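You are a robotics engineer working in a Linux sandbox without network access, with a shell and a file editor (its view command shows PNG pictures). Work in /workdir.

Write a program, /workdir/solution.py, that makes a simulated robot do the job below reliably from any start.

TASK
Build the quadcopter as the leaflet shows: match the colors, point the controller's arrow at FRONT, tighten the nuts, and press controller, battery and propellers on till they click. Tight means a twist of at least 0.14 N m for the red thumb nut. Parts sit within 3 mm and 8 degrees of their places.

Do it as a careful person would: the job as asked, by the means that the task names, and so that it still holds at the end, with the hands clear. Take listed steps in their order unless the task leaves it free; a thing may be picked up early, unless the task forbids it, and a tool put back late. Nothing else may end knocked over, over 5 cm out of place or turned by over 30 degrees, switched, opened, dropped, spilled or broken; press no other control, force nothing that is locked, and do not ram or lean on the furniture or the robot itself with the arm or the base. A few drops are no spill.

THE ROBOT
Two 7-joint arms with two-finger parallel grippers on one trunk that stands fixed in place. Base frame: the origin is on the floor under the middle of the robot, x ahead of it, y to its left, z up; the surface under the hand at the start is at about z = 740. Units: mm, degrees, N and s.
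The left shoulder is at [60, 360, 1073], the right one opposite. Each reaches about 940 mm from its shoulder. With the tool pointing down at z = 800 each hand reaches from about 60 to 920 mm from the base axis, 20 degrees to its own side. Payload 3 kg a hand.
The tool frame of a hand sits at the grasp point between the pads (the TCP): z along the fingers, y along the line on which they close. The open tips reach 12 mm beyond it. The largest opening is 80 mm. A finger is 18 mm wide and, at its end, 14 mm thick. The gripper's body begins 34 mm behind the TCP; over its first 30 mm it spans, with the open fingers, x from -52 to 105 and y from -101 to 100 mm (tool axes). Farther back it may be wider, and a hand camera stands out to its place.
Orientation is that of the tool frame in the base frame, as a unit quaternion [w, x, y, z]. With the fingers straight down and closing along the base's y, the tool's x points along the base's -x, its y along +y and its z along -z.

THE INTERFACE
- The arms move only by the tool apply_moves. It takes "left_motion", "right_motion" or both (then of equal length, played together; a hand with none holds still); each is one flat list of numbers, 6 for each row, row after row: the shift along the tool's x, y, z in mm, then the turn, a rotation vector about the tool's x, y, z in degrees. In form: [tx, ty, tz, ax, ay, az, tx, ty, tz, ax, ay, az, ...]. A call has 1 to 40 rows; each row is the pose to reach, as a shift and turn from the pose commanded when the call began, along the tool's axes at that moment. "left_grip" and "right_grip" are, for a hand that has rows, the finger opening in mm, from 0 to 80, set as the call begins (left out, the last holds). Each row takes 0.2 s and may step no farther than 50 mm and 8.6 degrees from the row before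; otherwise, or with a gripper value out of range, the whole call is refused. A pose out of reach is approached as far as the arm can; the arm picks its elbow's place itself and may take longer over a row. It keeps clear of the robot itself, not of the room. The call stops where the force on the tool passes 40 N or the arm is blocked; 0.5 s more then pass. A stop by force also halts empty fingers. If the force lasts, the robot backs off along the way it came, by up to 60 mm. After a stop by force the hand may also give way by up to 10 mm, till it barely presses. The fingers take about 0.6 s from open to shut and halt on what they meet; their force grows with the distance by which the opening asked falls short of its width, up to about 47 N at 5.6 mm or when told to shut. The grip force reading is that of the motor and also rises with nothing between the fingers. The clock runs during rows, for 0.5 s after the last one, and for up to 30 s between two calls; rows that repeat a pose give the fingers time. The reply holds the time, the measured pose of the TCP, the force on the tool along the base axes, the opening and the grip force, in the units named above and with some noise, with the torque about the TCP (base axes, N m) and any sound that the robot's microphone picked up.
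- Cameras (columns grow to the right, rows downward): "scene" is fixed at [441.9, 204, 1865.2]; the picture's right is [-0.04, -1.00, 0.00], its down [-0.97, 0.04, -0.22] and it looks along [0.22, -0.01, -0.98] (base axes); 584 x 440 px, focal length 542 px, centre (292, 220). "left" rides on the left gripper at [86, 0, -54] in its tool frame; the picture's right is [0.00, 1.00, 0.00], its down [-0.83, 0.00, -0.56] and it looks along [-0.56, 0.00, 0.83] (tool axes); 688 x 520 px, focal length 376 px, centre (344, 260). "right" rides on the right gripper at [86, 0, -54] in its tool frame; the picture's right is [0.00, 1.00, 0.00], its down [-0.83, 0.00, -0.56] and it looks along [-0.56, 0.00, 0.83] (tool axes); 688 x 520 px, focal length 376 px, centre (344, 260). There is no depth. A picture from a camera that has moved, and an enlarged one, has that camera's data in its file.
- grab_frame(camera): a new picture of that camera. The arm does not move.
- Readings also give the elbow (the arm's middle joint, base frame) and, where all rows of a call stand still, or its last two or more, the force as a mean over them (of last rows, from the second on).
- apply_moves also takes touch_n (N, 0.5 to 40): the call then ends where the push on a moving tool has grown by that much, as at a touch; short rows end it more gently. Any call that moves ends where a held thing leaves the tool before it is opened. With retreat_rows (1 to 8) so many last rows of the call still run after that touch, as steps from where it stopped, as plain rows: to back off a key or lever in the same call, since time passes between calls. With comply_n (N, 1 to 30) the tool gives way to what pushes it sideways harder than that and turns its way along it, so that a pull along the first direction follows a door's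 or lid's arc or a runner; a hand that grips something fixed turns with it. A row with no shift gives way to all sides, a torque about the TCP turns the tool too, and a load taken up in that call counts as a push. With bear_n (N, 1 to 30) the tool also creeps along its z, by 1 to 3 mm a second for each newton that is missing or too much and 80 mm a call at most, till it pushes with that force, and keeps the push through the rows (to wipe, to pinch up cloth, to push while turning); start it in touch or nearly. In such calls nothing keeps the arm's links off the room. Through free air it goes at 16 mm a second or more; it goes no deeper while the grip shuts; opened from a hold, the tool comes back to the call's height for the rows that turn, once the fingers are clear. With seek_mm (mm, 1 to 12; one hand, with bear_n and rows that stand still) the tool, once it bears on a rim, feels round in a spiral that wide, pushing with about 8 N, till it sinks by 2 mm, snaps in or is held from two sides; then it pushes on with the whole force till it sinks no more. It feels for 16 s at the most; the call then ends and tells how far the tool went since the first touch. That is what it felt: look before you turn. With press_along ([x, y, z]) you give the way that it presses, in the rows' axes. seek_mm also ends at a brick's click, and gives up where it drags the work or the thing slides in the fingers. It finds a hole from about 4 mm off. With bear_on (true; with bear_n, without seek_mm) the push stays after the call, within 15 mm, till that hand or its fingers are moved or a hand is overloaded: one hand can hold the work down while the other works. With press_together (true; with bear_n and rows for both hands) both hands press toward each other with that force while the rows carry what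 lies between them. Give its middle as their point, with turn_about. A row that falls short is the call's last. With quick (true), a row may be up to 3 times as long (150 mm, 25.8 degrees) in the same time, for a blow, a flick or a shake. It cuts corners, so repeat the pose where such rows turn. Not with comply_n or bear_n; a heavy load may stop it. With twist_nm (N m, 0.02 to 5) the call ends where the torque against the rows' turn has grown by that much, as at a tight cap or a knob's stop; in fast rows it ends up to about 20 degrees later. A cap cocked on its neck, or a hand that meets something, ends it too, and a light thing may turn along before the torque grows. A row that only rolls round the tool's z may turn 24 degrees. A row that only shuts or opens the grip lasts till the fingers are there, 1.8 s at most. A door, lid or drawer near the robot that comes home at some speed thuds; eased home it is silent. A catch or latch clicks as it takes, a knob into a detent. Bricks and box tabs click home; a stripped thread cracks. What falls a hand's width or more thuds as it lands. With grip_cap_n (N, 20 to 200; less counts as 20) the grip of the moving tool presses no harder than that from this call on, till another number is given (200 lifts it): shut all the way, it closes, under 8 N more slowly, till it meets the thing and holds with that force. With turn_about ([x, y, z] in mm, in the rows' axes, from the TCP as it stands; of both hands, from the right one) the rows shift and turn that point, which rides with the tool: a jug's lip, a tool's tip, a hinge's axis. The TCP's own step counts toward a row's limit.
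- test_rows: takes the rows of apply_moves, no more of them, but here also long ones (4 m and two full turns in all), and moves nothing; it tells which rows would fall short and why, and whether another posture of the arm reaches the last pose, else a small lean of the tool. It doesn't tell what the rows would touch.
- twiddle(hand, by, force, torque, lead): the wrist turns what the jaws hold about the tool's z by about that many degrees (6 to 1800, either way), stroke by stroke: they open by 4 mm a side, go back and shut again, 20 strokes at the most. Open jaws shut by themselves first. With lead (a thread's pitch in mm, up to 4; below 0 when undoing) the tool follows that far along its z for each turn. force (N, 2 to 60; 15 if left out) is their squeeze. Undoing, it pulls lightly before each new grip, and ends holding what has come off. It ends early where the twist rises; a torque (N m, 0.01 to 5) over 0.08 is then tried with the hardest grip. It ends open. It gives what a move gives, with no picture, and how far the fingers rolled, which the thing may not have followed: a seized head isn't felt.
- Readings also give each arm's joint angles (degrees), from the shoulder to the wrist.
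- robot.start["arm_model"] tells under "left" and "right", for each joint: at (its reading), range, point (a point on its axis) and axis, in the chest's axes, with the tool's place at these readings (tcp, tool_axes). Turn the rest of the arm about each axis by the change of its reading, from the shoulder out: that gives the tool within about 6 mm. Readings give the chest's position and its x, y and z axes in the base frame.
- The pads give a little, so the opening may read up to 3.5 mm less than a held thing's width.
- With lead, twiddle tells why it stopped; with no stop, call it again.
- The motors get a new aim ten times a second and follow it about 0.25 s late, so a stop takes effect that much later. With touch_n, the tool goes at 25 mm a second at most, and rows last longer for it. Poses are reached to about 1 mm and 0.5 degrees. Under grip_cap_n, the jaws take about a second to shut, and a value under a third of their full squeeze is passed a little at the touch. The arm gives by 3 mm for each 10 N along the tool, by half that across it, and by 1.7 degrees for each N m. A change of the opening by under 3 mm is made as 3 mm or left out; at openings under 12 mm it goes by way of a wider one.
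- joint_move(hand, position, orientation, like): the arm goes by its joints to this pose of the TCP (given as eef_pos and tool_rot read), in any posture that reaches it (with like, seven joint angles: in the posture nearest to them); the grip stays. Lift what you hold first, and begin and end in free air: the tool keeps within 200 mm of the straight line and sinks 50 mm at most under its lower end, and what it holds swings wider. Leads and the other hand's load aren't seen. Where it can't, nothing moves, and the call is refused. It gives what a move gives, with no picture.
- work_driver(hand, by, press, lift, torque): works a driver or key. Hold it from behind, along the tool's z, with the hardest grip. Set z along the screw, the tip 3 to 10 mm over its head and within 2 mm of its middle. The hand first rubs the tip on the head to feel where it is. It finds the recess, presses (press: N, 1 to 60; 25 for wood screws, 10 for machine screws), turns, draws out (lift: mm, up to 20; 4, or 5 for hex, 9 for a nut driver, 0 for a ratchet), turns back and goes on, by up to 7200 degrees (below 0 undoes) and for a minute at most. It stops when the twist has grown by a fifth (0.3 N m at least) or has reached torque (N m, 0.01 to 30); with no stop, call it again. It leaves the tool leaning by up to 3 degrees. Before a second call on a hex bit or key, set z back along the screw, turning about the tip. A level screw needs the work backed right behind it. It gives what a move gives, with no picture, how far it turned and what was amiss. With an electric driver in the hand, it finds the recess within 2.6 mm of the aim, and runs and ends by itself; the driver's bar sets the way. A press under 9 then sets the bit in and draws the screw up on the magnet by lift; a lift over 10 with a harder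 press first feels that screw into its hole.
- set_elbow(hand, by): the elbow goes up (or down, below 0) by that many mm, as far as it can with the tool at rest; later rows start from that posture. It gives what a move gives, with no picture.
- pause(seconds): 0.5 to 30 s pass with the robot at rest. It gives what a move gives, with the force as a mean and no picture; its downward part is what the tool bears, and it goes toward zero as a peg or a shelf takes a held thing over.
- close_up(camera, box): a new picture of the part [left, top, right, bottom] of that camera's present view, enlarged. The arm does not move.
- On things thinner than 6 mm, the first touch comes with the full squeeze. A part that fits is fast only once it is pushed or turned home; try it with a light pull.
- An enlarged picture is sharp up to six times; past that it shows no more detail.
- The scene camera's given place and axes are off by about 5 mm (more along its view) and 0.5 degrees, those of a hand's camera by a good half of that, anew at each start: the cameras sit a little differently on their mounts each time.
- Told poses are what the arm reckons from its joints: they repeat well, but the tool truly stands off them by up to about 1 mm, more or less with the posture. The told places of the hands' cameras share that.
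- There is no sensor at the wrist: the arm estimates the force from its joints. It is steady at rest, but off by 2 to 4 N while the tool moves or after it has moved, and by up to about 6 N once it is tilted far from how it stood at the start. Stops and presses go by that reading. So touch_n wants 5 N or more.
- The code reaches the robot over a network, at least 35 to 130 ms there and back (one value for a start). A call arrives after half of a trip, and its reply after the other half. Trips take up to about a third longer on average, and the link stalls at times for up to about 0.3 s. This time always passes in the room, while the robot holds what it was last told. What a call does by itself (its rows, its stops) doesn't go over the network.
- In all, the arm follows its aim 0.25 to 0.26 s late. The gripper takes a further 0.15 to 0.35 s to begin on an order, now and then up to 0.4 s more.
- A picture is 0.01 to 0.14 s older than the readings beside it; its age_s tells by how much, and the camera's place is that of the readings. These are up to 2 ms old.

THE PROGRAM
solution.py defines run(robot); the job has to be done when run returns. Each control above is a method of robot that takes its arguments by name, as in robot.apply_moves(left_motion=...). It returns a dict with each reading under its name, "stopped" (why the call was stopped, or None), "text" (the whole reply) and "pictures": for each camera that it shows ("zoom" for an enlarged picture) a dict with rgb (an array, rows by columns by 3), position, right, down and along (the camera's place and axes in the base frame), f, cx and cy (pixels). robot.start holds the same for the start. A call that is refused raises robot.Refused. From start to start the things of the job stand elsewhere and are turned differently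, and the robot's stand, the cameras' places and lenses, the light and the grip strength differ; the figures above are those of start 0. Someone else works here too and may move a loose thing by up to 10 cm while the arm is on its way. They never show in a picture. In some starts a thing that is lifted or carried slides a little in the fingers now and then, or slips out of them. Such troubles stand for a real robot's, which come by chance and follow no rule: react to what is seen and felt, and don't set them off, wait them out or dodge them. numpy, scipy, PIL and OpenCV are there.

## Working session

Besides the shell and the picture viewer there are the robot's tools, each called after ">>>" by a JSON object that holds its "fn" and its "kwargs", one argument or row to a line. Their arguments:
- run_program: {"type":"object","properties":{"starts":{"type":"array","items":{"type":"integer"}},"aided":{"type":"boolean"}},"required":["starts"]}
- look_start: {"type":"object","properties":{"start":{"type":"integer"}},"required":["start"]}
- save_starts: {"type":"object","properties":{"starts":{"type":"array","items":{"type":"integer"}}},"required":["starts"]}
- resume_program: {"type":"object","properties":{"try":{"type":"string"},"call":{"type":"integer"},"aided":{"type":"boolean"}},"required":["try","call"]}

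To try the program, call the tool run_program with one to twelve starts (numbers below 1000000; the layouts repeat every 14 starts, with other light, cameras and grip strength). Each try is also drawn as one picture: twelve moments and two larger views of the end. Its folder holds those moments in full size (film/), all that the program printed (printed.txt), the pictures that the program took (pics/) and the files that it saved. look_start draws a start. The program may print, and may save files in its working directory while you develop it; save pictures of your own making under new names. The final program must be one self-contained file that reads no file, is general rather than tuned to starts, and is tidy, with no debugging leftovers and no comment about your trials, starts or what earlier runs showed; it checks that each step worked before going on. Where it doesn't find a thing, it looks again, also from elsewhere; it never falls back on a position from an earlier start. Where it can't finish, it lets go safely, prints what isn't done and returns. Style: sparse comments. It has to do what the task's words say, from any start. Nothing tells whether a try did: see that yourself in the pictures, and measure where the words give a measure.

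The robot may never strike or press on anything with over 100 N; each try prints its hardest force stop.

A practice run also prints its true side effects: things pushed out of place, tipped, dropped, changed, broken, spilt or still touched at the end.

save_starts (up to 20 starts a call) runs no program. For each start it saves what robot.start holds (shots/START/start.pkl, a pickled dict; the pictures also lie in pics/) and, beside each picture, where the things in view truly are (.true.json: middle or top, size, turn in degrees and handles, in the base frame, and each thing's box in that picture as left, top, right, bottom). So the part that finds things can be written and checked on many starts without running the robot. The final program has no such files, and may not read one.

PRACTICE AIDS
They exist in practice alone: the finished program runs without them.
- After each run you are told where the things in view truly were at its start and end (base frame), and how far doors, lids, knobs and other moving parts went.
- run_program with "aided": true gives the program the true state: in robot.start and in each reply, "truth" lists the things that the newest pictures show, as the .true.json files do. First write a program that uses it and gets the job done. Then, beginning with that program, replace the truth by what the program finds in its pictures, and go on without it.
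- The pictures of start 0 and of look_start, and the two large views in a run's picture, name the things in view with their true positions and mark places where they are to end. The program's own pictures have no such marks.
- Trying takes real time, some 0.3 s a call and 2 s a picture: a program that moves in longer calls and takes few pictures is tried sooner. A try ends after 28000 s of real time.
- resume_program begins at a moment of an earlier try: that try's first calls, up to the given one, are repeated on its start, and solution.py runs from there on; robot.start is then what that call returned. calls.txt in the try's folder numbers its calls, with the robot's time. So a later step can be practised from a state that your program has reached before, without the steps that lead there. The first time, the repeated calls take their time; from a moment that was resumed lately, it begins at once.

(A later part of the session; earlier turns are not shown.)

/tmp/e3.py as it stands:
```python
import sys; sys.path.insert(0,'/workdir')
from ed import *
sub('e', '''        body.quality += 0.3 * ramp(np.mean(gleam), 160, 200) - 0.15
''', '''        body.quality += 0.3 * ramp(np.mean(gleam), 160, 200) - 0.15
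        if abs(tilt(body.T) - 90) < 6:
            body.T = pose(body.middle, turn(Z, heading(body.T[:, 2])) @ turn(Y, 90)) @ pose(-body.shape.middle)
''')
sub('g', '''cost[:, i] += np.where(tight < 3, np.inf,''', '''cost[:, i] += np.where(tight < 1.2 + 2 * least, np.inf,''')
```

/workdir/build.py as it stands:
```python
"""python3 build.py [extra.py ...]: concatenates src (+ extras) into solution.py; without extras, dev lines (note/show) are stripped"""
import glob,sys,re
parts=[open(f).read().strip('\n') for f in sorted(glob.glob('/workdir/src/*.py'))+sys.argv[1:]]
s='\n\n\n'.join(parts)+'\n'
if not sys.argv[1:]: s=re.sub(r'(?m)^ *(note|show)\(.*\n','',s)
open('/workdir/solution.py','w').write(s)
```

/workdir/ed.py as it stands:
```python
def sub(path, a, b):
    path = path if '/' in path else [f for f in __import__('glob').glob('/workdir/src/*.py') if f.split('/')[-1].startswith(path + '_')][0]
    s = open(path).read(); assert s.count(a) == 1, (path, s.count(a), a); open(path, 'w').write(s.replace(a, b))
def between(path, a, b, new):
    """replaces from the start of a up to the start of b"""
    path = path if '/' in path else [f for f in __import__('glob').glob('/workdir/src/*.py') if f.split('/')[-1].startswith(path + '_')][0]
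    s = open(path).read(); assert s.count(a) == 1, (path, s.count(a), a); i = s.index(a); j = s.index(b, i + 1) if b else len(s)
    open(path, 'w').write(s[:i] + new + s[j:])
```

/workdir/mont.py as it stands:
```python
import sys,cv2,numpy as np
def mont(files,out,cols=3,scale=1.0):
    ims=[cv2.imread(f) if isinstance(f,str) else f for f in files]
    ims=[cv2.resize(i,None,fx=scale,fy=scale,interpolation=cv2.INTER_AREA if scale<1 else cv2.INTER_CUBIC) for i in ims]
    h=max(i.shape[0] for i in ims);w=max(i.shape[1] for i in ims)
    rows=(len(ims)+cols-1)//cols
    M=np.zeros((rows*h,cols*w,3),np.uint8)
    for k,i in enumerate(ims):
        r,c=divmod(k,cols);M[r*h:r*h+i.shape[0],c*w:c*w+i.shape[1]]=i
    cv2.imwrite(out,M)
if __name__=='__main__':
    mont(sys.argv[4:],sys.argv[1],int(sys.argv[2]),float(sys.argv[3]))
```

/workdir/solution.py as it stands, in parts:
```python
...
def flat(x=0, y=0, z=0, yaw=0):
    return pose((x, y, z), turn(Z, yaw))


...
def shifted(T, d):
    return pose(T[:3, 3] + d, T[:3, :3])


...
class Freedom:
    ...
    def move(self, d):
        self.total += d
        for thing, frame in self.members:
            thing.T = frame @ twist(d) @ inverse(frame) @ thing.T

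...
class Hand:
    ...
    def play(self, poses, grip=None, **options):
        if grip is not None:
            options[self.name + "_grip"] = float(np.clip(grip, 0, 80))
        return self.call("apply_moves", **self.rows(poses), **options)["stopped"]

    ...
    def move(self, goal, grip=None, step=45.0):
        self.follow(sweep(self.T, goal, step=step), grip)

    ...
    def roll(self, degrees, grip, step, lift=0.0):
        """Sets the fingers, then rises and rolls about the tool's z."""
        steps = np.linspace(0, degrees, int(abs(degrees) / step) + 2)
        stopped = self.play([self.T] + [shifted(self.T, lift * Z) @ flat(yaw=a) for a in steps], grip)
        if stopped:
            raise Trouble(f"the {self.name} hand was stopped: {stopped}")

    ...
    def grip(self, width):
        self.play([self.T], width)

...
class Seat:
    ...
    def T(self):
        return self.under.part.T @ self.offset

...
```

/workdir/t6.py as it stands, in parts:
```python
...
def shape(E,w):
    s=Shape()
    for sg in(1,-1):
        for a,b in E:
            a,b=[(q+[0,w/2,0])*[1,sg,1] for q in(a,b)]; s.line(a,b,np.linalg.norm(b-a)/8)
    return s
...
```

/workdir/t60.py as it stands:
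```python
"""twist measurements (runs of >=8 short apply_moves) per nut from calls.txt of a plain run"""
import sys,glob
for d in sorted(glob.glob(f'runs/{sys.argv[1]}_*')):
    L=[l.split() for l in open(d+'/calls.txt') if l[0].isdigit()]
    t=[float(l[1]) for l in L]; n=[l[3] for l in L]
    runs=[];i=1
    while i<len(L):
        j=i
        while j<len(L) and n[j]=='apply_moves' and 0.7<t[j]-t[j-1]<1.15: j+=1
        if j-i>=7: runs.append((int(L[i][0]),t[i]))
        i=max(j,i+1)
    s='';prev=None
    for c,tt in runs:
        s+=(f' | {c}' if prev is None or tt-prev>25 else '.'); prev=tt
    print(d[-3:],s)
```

View /workdir/v/a.png

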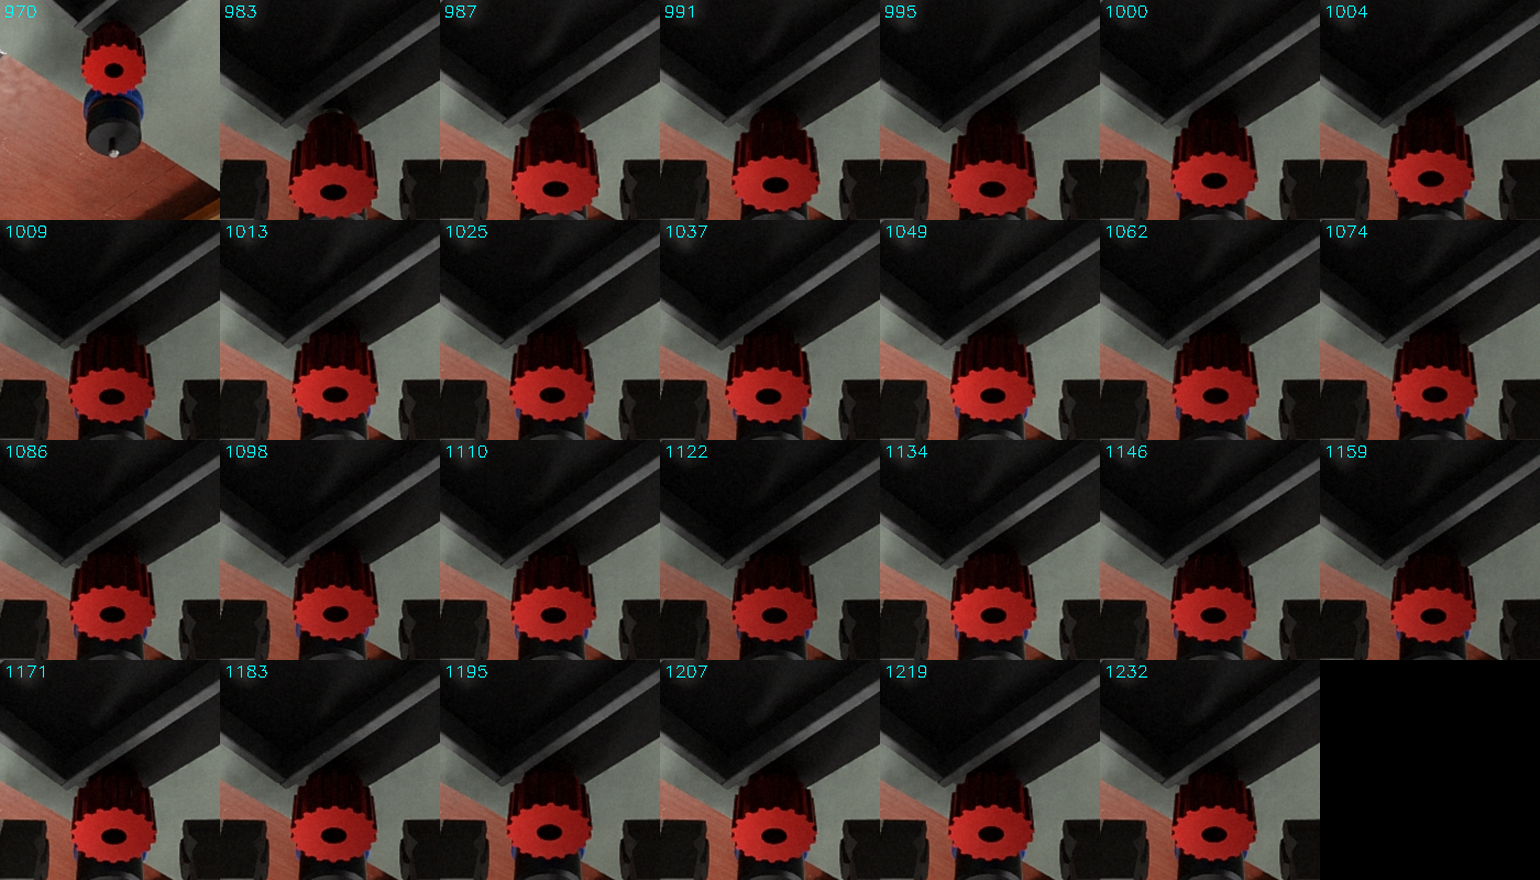

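```bash
cd /workdir; sed -n 912,1000p runs/033_start161/calls.txt | awk '{printf "%s %s %s; ", $1,$2,$4}'; echo; cat x/e3.py | head -20; cat x/full.py | head -30
```

```text
912 1396.5 apply_moves; 913 1396.5 test_rows; 914 1396.6 grab_frame; 915 1397.8 apply_moves; 916 1398.6 apply_moves; 917 1399.4 apply_moves; 918 1400.2 apply_moves; 919 1401.0 apply_moves; 920 1401.8 apply_moves; 921 1402.6 apply_moves; 922 1403.4 apply_moves; 923 1406.0 apply_moves; 924 1408.4 apply_moves; 925 1414.6 apply_moves; 926 1418.4 apply_moves; 927 1418.5 grab_frame; 928 1419.6 apply_moves; 929 1425.8 apply_moves; 930 1429.5 apply_moves; 931 1429.6 grab_frame; 932 1430.7 apply_moves; 933 1437.6 apply_moves; 934 1441.4 apply_moves; 935 1441.5 grab_frame; 936 1443.3 apply_moves; 937 1449.6 apply_moves; 938 1453.3 apply_moves; 939 1453.4 grab_frame; 940 1454.5 apply_moves; 941 1460.5 apply_moves; 942 1464.0 apply_moves; 943 1464.1 grab_frame; 944 1465.2 apply_moves; 945 1471.4 apply_moves; 946 1475.0 apply_moves; 947 1475.0 grab_frame; 948 1476.1 apply_moves; 949 1477.2 pause; 950 1483.4 apply_moves; 951 1487.2 apply_moves; 952 1487.2 grab_frame; 953 1488.2 apply_moves; 954 1492.4 apply_moves; 955 1495.2 apply_moves; 956 1495.3 grab_frame; 957 1496.4 apply_moves; 958 1498.0 apply_moves; 959 1498.8 apply_moves; 960 1499.6 apply_moves; 961 1500.4 apply_moves; 962 1501.2 apply_moves; 963 1502.0 apply_moves; 964 1502.8 apply_moves; 965 1503.7 apply_moves; 966 1504.5 apply_moves; 967 1506.5 apply_moves; 968 1506.6 grab_frame; 969 1507.7 apply_moves; 970 1508.9 apply_moves; 971 1509.7 apply_moves; 972 1510.5 apply_moves; 973 1511.2 apply_moves; 974 1512.0 apply_moves; 975 1512.8 apply_moves; 976 1513.6 apply_moves; 977 1514.4 apply_moves; 978 1515.3 apply_moves; 979 1517.3 apply_moves; 980 1517.4 grab_frame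; 981 1518.4 apply_moves; 982 1519.7 apply_moves; 983 1520.5 apply_moves; 984 1521.2 apply_moves; 985 1522.0 apply_moves; 986 1522.8 apply_moves; 987 1523.6 apply_moves; 988 1524.4 apply_moves; 989 1525.2 apply_moves; 990 1526.0 apply_moves; 991 1528.0 apply_moves; 992 1528.1 grab_frame; 993 1529.1 apply_moves; 994 1530.1 apply_moves; 995 1530.9 apply_moves; 996 1531.9 apply_moves; 997 1532.7 apply_moves; 998 1533.5 apply_moves; 999 1534.2 apply_moves; 1000 1535.0 apply_moves; 
def run(robot):
    job = load_state('/workdir/runs/013_start5/ck264.pkl', Counting(robot))
    L, R = job.hands; nut = R.load
    seat = min(job.steps[4], key=lambda s: distance(s.T, nut.T))
    R.feel(shifted(R.T, -9 * Z), -Z, 9, 5); note('feel', (nut.T - seat.T)[:3, 3])
    job.release(R, 21.5); job.loose.remove(nut); job.built.append(nut); nut.T = shifted(seat.T, 6 * Z)
    arms = [s.part for s in job.steps[0]]
    plan = plan_brace(nut, arms, job.hands, [job.relief(a) for a in arms])[0]
    grasp = plan.start @ plan.grip
    note('brace', plan.hand.name, plan.cost, grasp[:3, 3], grasp[:3, 2], grasp[:3, 0])
    H, W = plan.hand, plan.hand.other
    job.park(W)
    up = across(Z, grasp[:3, 1])
    job.travel(H, shifted(grasp, HOVER * up), 80)
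    note(job.register([H.look()]))
    grasp = plan.part.T @ plan.grip
    H.move(shifted(grasp, 45 * up), grip=38); note(H.feel(grasp, -up, 2.5)); H.grip(0); note(H.width, H.force)
    tools = np.array([pose(seat.T[:3, 3] + 29 * Z, turn(Z, a) @ DOWN) for a in range(0, 360, 6)])
    ok = W.margin(tools) > 2
    k = np.flatnonzero(ok & ~np.roll(ok, -1))[0]; note(ok.sum(), k * 6)
_run = run
def run(robot):
    import traceback, resource
    STATE['until'] = UNTIL
    try: _run(Counting(robot))
    except Done: pass
    except Exception: note(traceback.format_exc())
    note('END mem', resource.getrusage(resource.RUSAGE_SELF).ru_maxrss // 1024)
```

```bash
cd /workdir && cat > x/e60.py <<'E'
def run(robot):
    L, R = Hand("left", robot), Hand("right", robot)
    L.other, R.other = R, L
    H = R if R.width > 30 and R.T[2, 3] < 900 else L
    start = H.T
    print(H.name, start[:3, 3], H.joints, H.width, H.other.width)
    def tw(tag, sign=1):
        r = []
        for _ in range(8):
            H.play([H.T @ flat(yaw=8 * sign)])
            r.append(-H.T[:3, 2] @ H.reply[H.name + "_wrist_torque"])
        print(f"{tag:22s} {np.mean(r[1:]):6.2f}", np.round(r, 2), H.width, H.reply[H.name + "_grasp_force"], flush=True)
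    for k in range(3):
        H.grip(0); tw("gripped")
        H.roll(-64, 34, 23.9, 8); H.move(shifted(start, 16 * Z)); H.move(shifted(start, 8 * Z)); tw("idle +8 after down")
        H.move(shifted(start, 8 * Z)); tw("idle +8 after rollback")
        H.move(shifted(start, 8 * Z)); H.move(shifted(start, 55 * Z)); tw("idle +55 after up")
        H.move(shifted(start, 8 * Z)); H.move(start)
    for k in range(3):
        H.move(shifted(start, 8 * Z)); H.move(shifted(start @ flat(yaw=64), 16 * Z)); H.move(shifted(start @ flat(yaw=64), 8 * Z)); tw("idle back", -1)
    H.move(shifted(start @ flat(yaw=64), 8 * Z)); H.move(start @ flat(yaw=64)); H.grip(0); tw("undo", -1); tw("redo"); tw("more")
E
python3 build.py x/e60.py; sed -i '/^ *\(note\|show\)(/d' solution.py; tail -3 solution.py
```

```text
    for k in range(3):
        H.move(shifted(start, 8 * Z)); H.move(shifted(start @ flat(yaw=64), 16 * Z)); H.move(shifted(start @ flat(yaw=64), 8 * Z)); tw("idle back", -1)
    H.move(shifted(start @ flat(yaw=64), 8 * Z)); H.move(start @ flat(yaw=64)); H.grip(0); tw("undo", -1); tw("redo"); tw("more")
```

>>> {"fn": "resume_program", "kwargs": {
  "try": "033_start161",
  "call": 993,
  "aided": true
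}}

```text
start 161: the program crashed; ended at 1529 s after 0 calls; force stops 0; side effects: quad arm is still touched; picture: runs/034_start161/film.png
truly, at the start (base frame, mm): quadcopter belly plate middle [664.0, -97.0, 773.0], turned -139.0 degrees; orange motor arm middle [778.0, 316.0, 777.0], turned -3.0 degrees; deck spacer middle [562.0, 300.0, 750.0], turned -163.0 degrees; blue motor arm middle [776.0, 258.0, 777.0], turned -3.0 degrees; deck spacer middle [680.0, 211.0, 758.0], turned 84.0 degrees; orange motor arm middle [806.0, 30.0, 753.0], turned -1.0 degrees; deck spacer middle [694.0, 398.0, 750.0], turned -53.0 degrees; blue motor arm middle [806.0, 185.0, 766.0], turned 174.0 degrees; deck spacer middle [765.0, 396.0, 750.0], turned -126.0 degrees; battery deck middle [662.0, -318.0, 754.0], turned -87.0 degrees; orange propeller middle [794.0, -363.0, 757.0], turned 3.0 degrees; red thumb nut middle [694.0, -457.0, 758.0], turned -87.0 degrees; blue propeller middle [791.0, -305.0, 757.0], turned 3.0 degrees; red thumb nut middle [697.0, -507.0, 758.0], turned -87.0 degrees; orange propeller middle [790.0, -409.0, 755.0], turned 14.0 degrees; red thumb nut middle [640.0, -459.0, 758.0], turned -87.0 degrees
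truly, at the end (base frame, mm): quadcopter belly plate middle [640.0, -17.0, 773.0], turned -95.0 degrees; orange motor arm middle [689.0, -72.0, 770.0], turned -47.0 degrees; deck spacer middle [669.0, -52.0, 782.0], turned -91.0 degrees; blue motor arm middle [585.0, -65.0, 770.0], turned -139.0 degrees; deck spacer middle [675.0, 11.0, 782.0], turned -59.0 degrees; orange motor arm middle [592.0, 39.0, 770.0], turned 130.0 degrees; deck spacer middle [605.0, -47.0, 782.0], turned 83.0 degrees; blue motor arm middle [697.0, 29.0, 770.0], turned 39.0 degrees; deck spacer middle [611.0, 17.0, 782.0], turned -62.0 degrees; battery deck middle [640.0, -18.0, 798.0], turned 84.0 degrees; orange propeller middle [794.0, -363.0, 757.0], turned 3.0 degrees; red thumb nut middle [605.0, -46.0, 805.0], turned 172.0 degrees; blue propeller middle [791.0, -305.0, 757.0], turned 3.0 degrees; red thumb nut middle [675.0, 12.0, 805.0], turned -8.0 degrees; orange propeller middle [790.0, -409.0, 755.0], turned 14.0 degrees; red thumb nut middle [669.0, -52.0, 805.0], turned 45.0 degrees
Traceback (most recent call last):
  File "solution.py", line 2323, in run
    L, R = Hand("left", robot), Hand("right", robot)
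           ~~~~^^^^^^^^^^^^^^^
  File "solution.py", line 1045, in __init__
    self.lens = start["pictures"][name]
                ~~~~~~~~~~~~~~~~~^^^^^^
KeyError: 'left'
```

```bash
cd /workdir && sed -i 's/^    L, R = Hand("left", robot), Hand("right", robot)/    robot.start["pictures"] = {"left": None, "right": None}\n    robot.start.setdefault("arm_model", {n: {"point": [[60, s * 360, 0]]} for n, s in (("left", 1), ("right", -1))})\n    robot.start.setdefault("chest position", [0, 0, 1073])\n&/' x/e60.py && python3 build.py x/e60.py; sed -i '/^ *\(note\|show\)(/d' solution.py; head -8 x/e60.py
```

```text
def run(robot):
    robot.start["pictures"] = {"left": None, "right": None}
    robot.start.setdefault("arm_model", {n: {"point": [[60, s * 360, 0]]} for n, s in (("left", 1), ("right", -1))})
    robot.start.setdefault("chest position", [0, 0, 1073])
    L, R = Hand("left", robot), Hand("right", robot)
    L.other, R.other = R, L
    H = R if R.width > 30 and R.T[2, 3] < 900 else L
    start = H.T
```

>>> {"fn": "resume_program", "kwargs": {
  "try": "033_start161",
  "call": 993,
  "aided": true
}}

```text
start 161: the program ran to its end; ended at 1709 s after 183 calls; force stops 0; side effects: quad nut is still touched; quad arm is still touched; picture: runs/035_start161/film.png
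truly, at the start (base frame, mm): quadcopter belly plate middle [664.0, -97.0, 773.0], turned -139.0 degrees; orange motor arm middle [778.0, 316.0, 777.0], turned -3.0 degrees; deck spacer middle [562.0, 300.0, 750.0], turned -163.0 degrees; blue motor arm middle [776.0, 258.0, 777.0], turned -3.0 degrees; deck spacer middle [680.0, 211.0, 758.0], turned 84.0 degrees; orange motor arm middle [806.0, 30.0, 753.0], turned -1.0 degrees; deck spacer middle [694.0, 398.0, 750.0], turned -53.0 degrees; blue motor arm middle [806.0, 185.0, 766.0], turned 174.0 degrees; deck spacer middle [765.0, 396.0, 750.0], turned -126.0 degrees; battery deck middle [662.0, -318.0, 754.0], turned -87.0 degrees; orange propeller middle [794.0, -363.0, 757.0], turned 3.0 degrees; red thumb nut middle [694.0, -457.0, 758.0], turned -87.0 degrees; blue propeller middle [791.0, -305.0, 757.0], turned 3.0 degrees; red thumb nut middle [697.0, -507.0, 758.0], turned -87.0 degrees; orange propeller middle [790.0, -409.0, 755.0], turned 14.0 degrees; red thumb nut middle [640.0, -459.0, 758.0], turned -87.0 degrees
truly, at the end (base frame, mm): quadcopter belly plate middle [639.0, -17.0, 773.0], turned -96.0 degrees; orange motor arm middle [687.0, -73.0, 770.0], turned -48.0 degrees; deck spacer middle [667.0, -52.0, 782.0], turned -91.0 degrees; blue motor arm middle [583.0, -64.0, 770.0], turned -139.0 degrees; deck spacer middle [674.0, 11.0, 782.0], turned -60.0 degrees; orange motor arm middle [592.0, 40.0, 770.0], turned 129.0 degrees; deck spacer middle [604.0, -46.0, 782.0], turned 82.0 degrees; blue motor arm middle [696.0, 29.0, 770.0], turned 39.0 degrees; deck spacer middle [611.0, 18.0, 782.0], turned -63.0 degrees; battery deck middle [639.0, -17.0, 798.0], turned 84.0 degrees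; orange propeller middle [794.0, -363.0, 757.0], turned 3.0 degrees; red thumb nut middle [604.0, -45.0, 805.0], turned 172.0 degrees; blue propeller middle [791.0, -305.0, 757.0], turned 3.0 degrees; red thumb nut middle [674.0, 12.0, 805.0], turned -9.0 degrees; orange propeller middle [790.0, -409.0, 755.0], turned 14.0 degrees; red thumb nut middle [668.0, -52.0, 805.0], turned 44.0 degrees
right [604.5 -47.1 818.3] [19.1, 35.0, 11.1, 109.4, -11.2, 36.4, -184.3] 33.7 26.6
gripped                  0.21 [0.22 0.34 0.28 0.07 0.29 0.21 0.09 0.21] 20.7 38.9
idle +8 after down       0.01 [-0.02  0.04  0.01 -0.01  0.07 -0.04  0.01 -0.01] 33.7 0.1
idle +8 after rollback  -0.04 [ 0.08 -0.04  0.06 -0.05 -0.01 -0.1  -0.09 -0.07] 33.7 0.1
idle +55 after up       -0.03 [-0.15 -0.09 -0.06 -0.08  0.02  0.07  0.06 -0.12] 33.7 0.1
gripped                  0.13 [ 0.09  0.05  0.02 -0.05  0.14  0.28  0.26  0.19] 20.7 39.1
idle +8 after down      -0.02 [-0.06 -0.02 -0.   -0.01 -0.02  0.01 -0.03 -0.04] 33.7 0.1
idle +8 after rollback  -0.01 [ 0.02  0.02 -0.15 -0.14  0.02  0.07  0.02  0.1 ] 33.7 0.0
idle +55 after up       -0.07 [ 0.02 -0.07 -0.17 -0.13 -0.05 -0.03 -0.01 -0.03] 33.7 0.0
gripped                  0.06 [ 0.07  0.22  0.15  0.05  0.02  0.14 -0.03 -0.16] 20.7 38.9
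idle +8 after down      -0.05 [-0.04 -0.1  -0.18 -0.03 -0.07  0.02  0.04 -0.05] 33.7 0.0
idle +8 after rollback  -0.08 [-0.21 -0.12  0.04 -0.06 -0.09 -0.1  -0.11 -0.12] 33.7 0.0
idle +55 after up        0.06 [-0.19 -0.08 -0.05  0.03  0.12  0.18  0.13  0.06] 33.7 0.2
idle back               -0.09 [ 0.12  0.02  0.05 -0.01 -0.03 -0.21 -0.25 -0.2 ] 33.7 0.0
idle back               -0.21 [-0.23 -0.25 -0.35 -0.28 -0.23 -0.16 -0.17 -0.04] 33.7 0.1
idle back               -0.14 [-0.18 -0.23 -0.18 -0.08 -0.17 -0.14 -0.17  0.01] 33.7 0.0
undo                    -0.07 [-0.38 -0.21 -0.16 -0.06  0.08 -0.08 -0.03 -0.07] 20.7 38.9
redo                     0.15 [-0.1  -0.04  0.05  0.02  0.1   0.12  0.36  0.45] 20.7 38.8
more                     0.23 [0.44 0.38 0.08 0.22 0.37 0.17 0.1  0.31] 20.7 39.3
```

```bash
cd /workdir && python3 build.py && cmp solution.py final_v1.py && cmp solution.py runs/033_start154/solution.py && echo "solution.py = build that ran in 033"
cat > t61.py <<'E'
"""plain runs: the enlarged view that shows most of the mounted controller"""
import sys,glob,cv2,numpy as np
from mont import mont
ims=[]
for d in sorted(glob.glob(f'runs/{sys.argv[1]}_*')):
    c=[]
    for f in glob.glob(d+'/pics/*_zoom.png'):
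        n=int(f.split('/')[-1].split('_')[0])
        if n<150: continue
        im=cv2.imread(f); b,g,r=[im[...,i].astype(int) for i in range(3)]
        green=((g>1.5*r)&(g>1.25*b)&(g>50)).sum()
        if green>2500: c.append((n,green,f))
    c.sort()
    top=max(x[1] for x in c)
    good=[x for x in c if x[1]>0.6*top]
    n,_,f=good[min(len(good)-1,len(good)//2)]
    im=cv2.resize(cv2.imread(f),(688,520)); cv2.putText(im,f'{d[-3:]} #{n}',(10,40),0,1.2,(255,255,255),3); ims.append(im)
mont(ims,'v/a.png',4,0.7)
E
python3 t61.py 033
```

```text
solution.py = build that ran in 033
```

View /workdir/v/a.png

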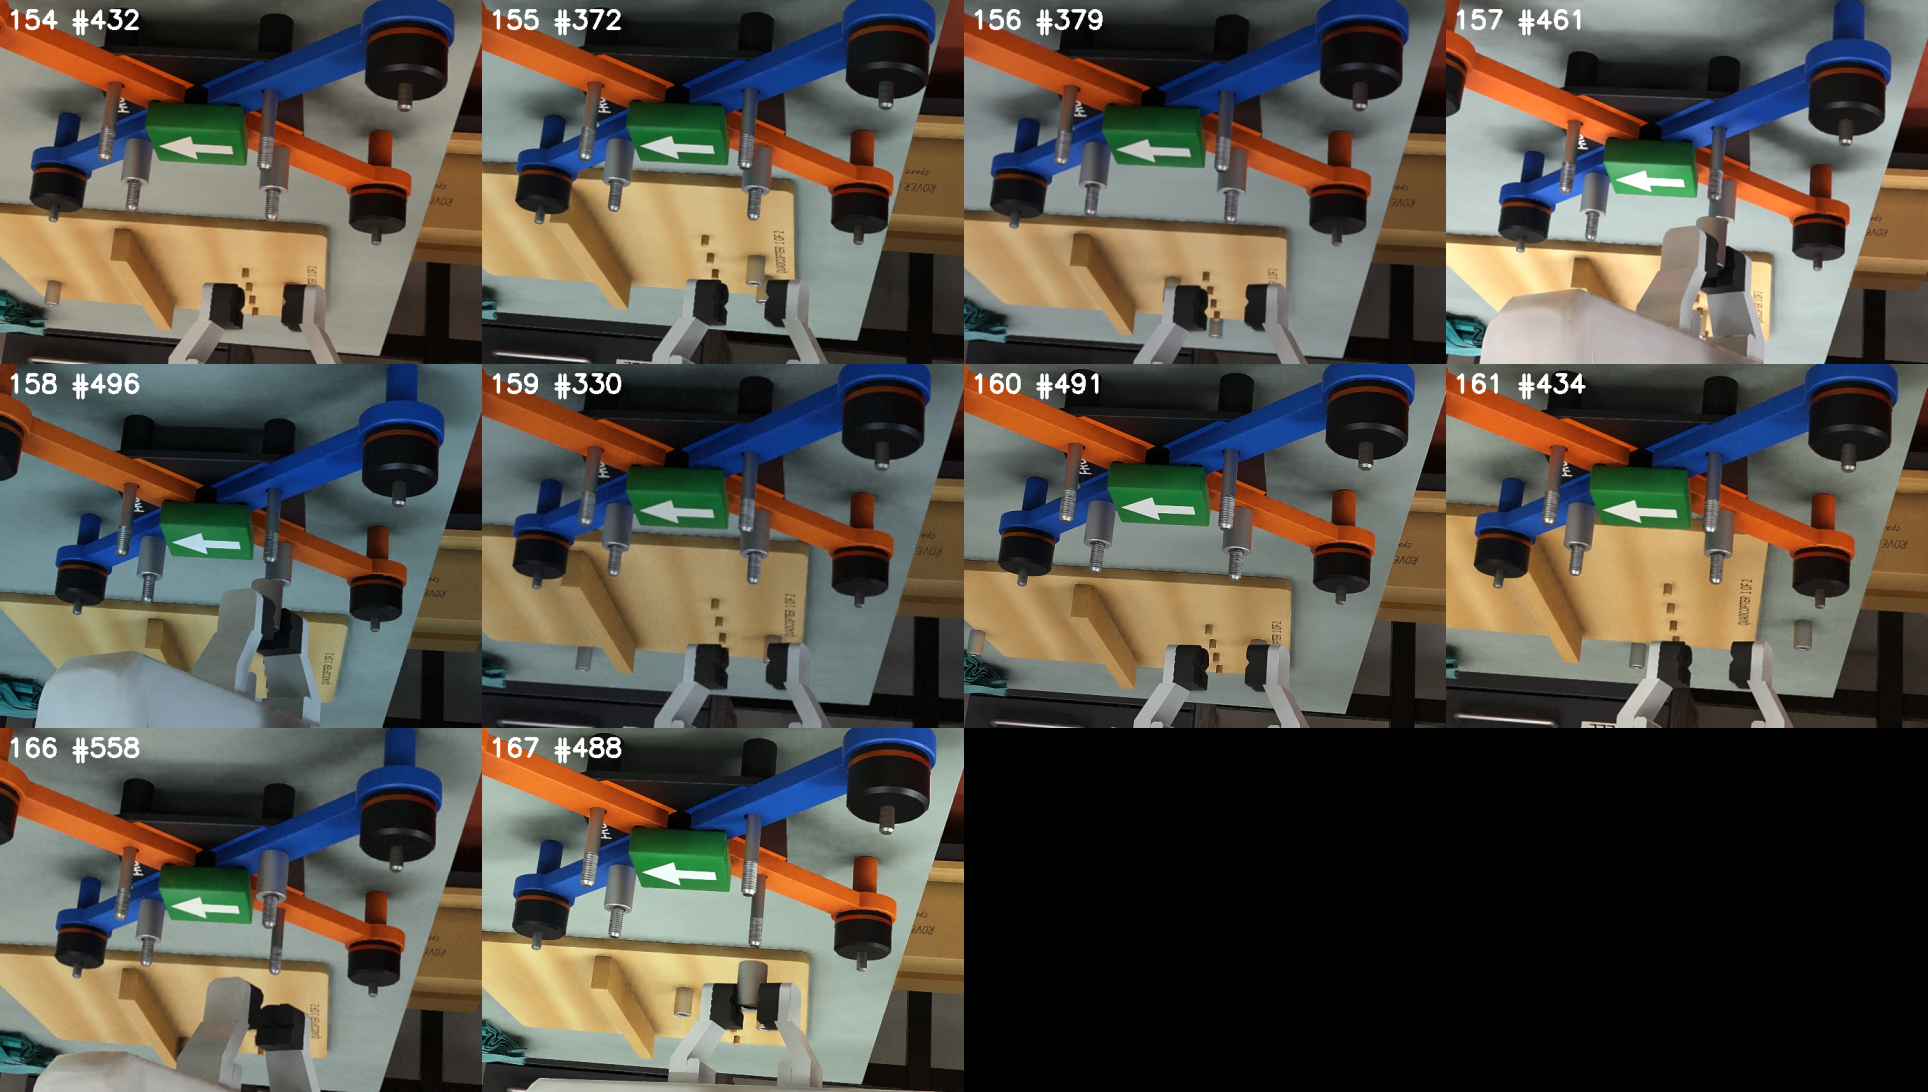

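```bash
cd /workdir && cat > t62.py <<'E'
"""plain runs: the finished drone in the last film moment, and the last enlarged view"""
import sys,glob,cv2,numpy as np
from mont import mont
ims=[]
for d in sorted(glob.glob(f'runs/{sys.argv[1]}_*')):
    im=cv2.imread(sorted(glob.glob(d+'/film/*.png'))[-1]); b,g,r=[im[...,i].astype(int) for i in range(3)]
    m=cv2.blur(((r>150)&(g>120)&(b<0.38*g)).astype(np.float32),(15,15)); y,x=np.unravel_index(m.argmax(),m.shape)
    s=im.shape[0]//5; c=cv2.copyMakeBorder(im,s,s,s,s,0)[y:y+2*s,x:x+2*s]
    c=cv2.resize(c,(380,380),interpolation=cv2.INTER_CUBIC); cv2.putText(c,d.split('start')[1],(8,30),0,1,(255,255,255),2); ims.append(c)
    z=max(glob.glob(d+'/pics/*_zoom.png'),key=lambda f:int(f.split('/')[-1].split('_')[0]))
    ims.append(cv2.resize(cv2.imread(z),(503,380),interpolation=cv2.INTER_AREA)[:,61:441])
mont(ims,'v/a.png',4,1.0)
E
python3 t62.py 033
```

```text
(no output)
```

View /workdir/v/a.png

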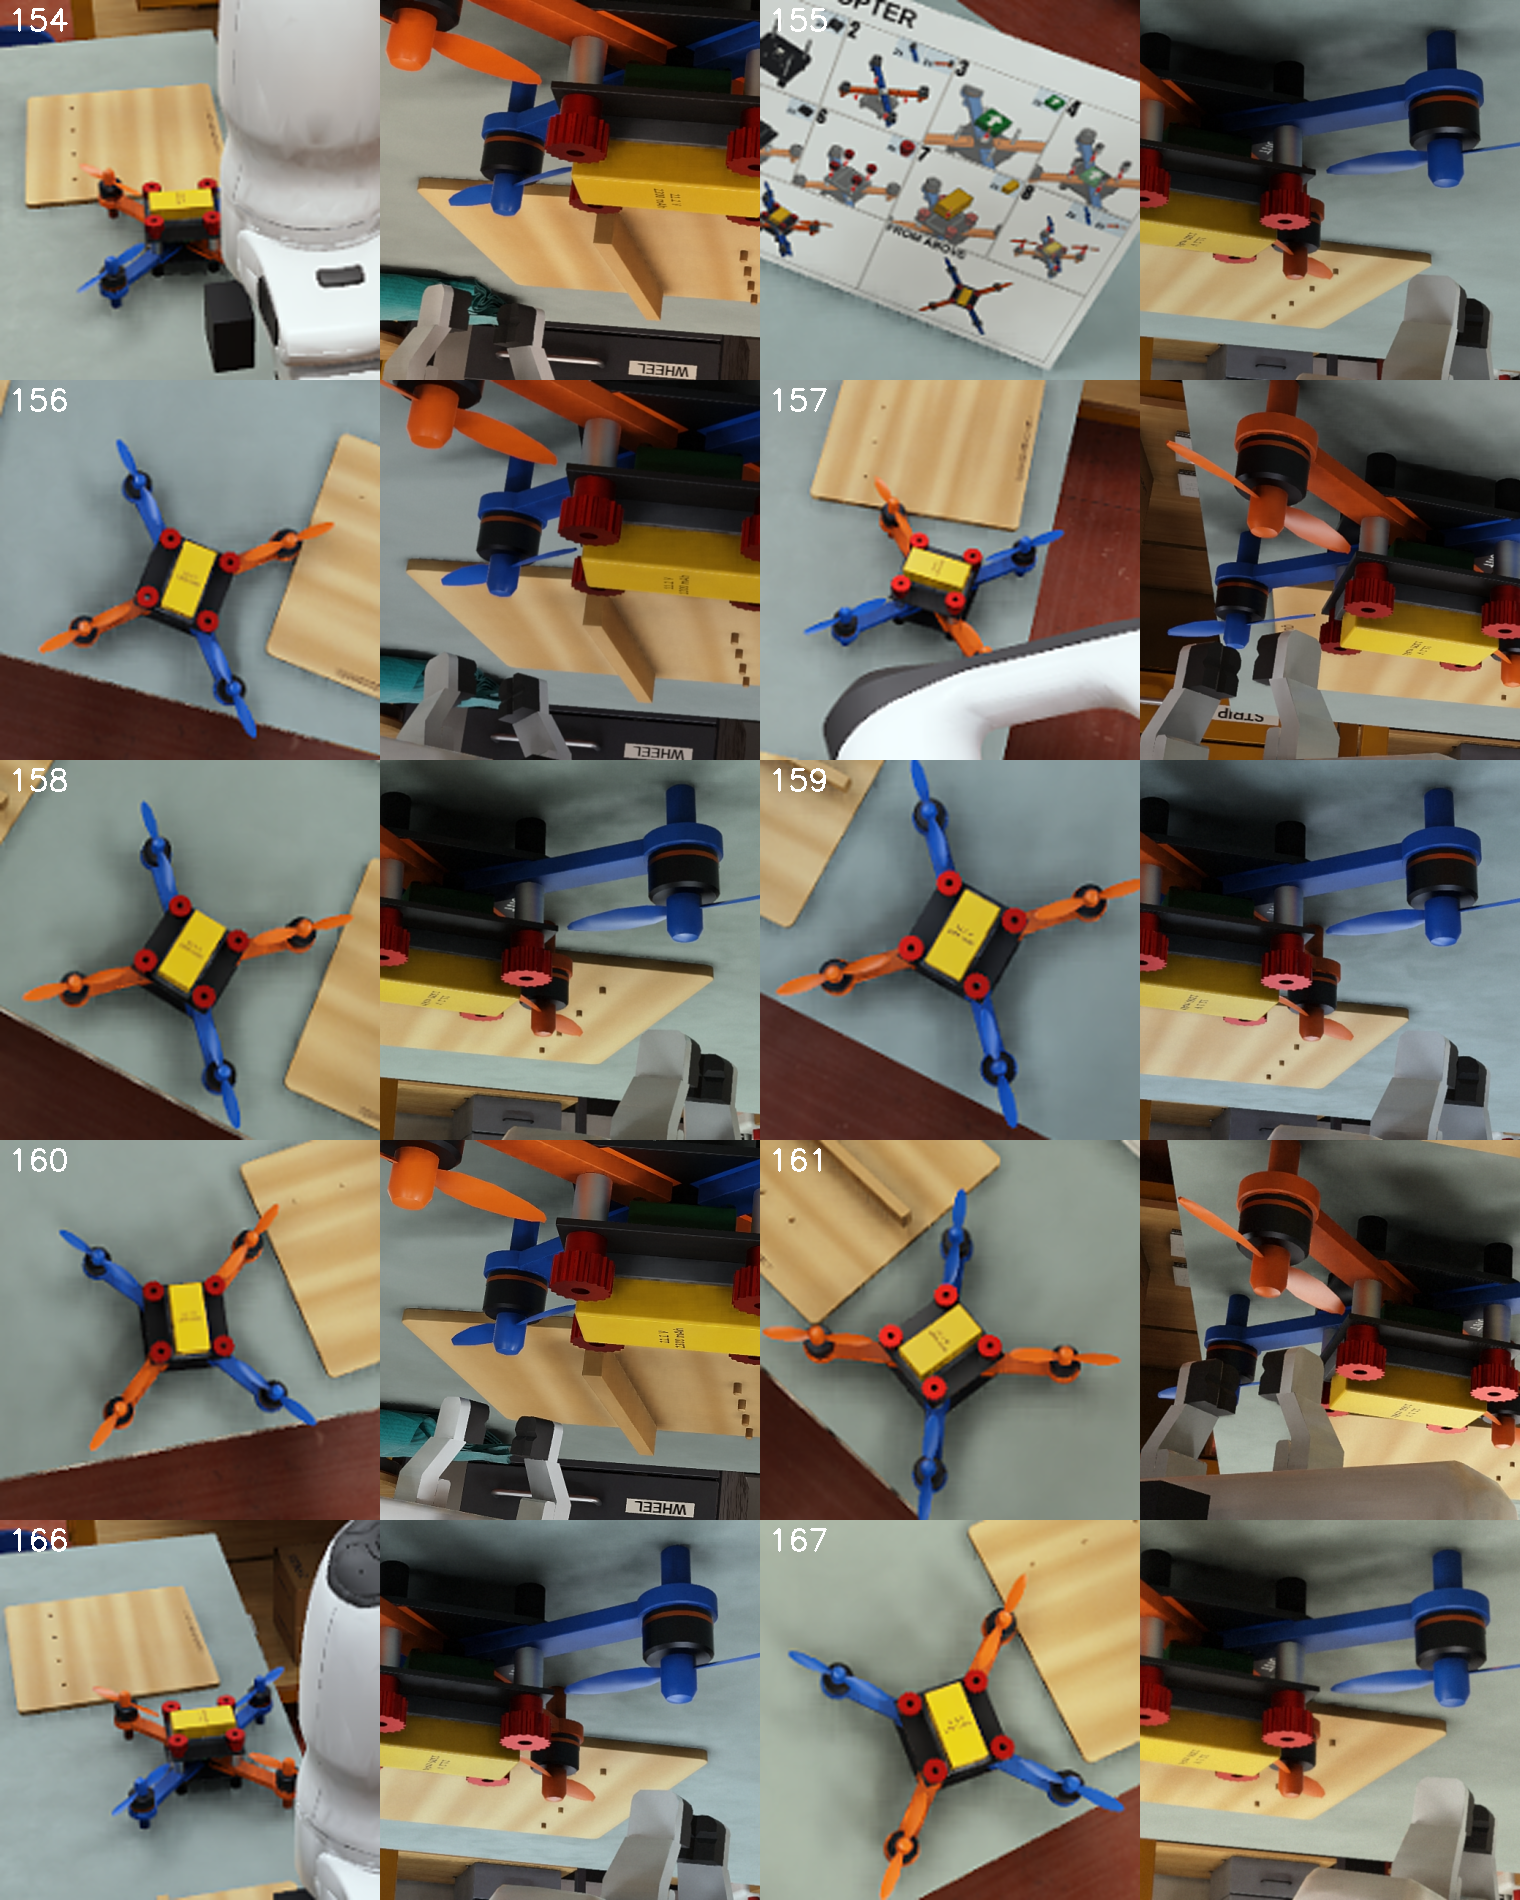

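```bash
cd /workdir && cmp solution.py final_v1.py && echo same
```

```text
same
```

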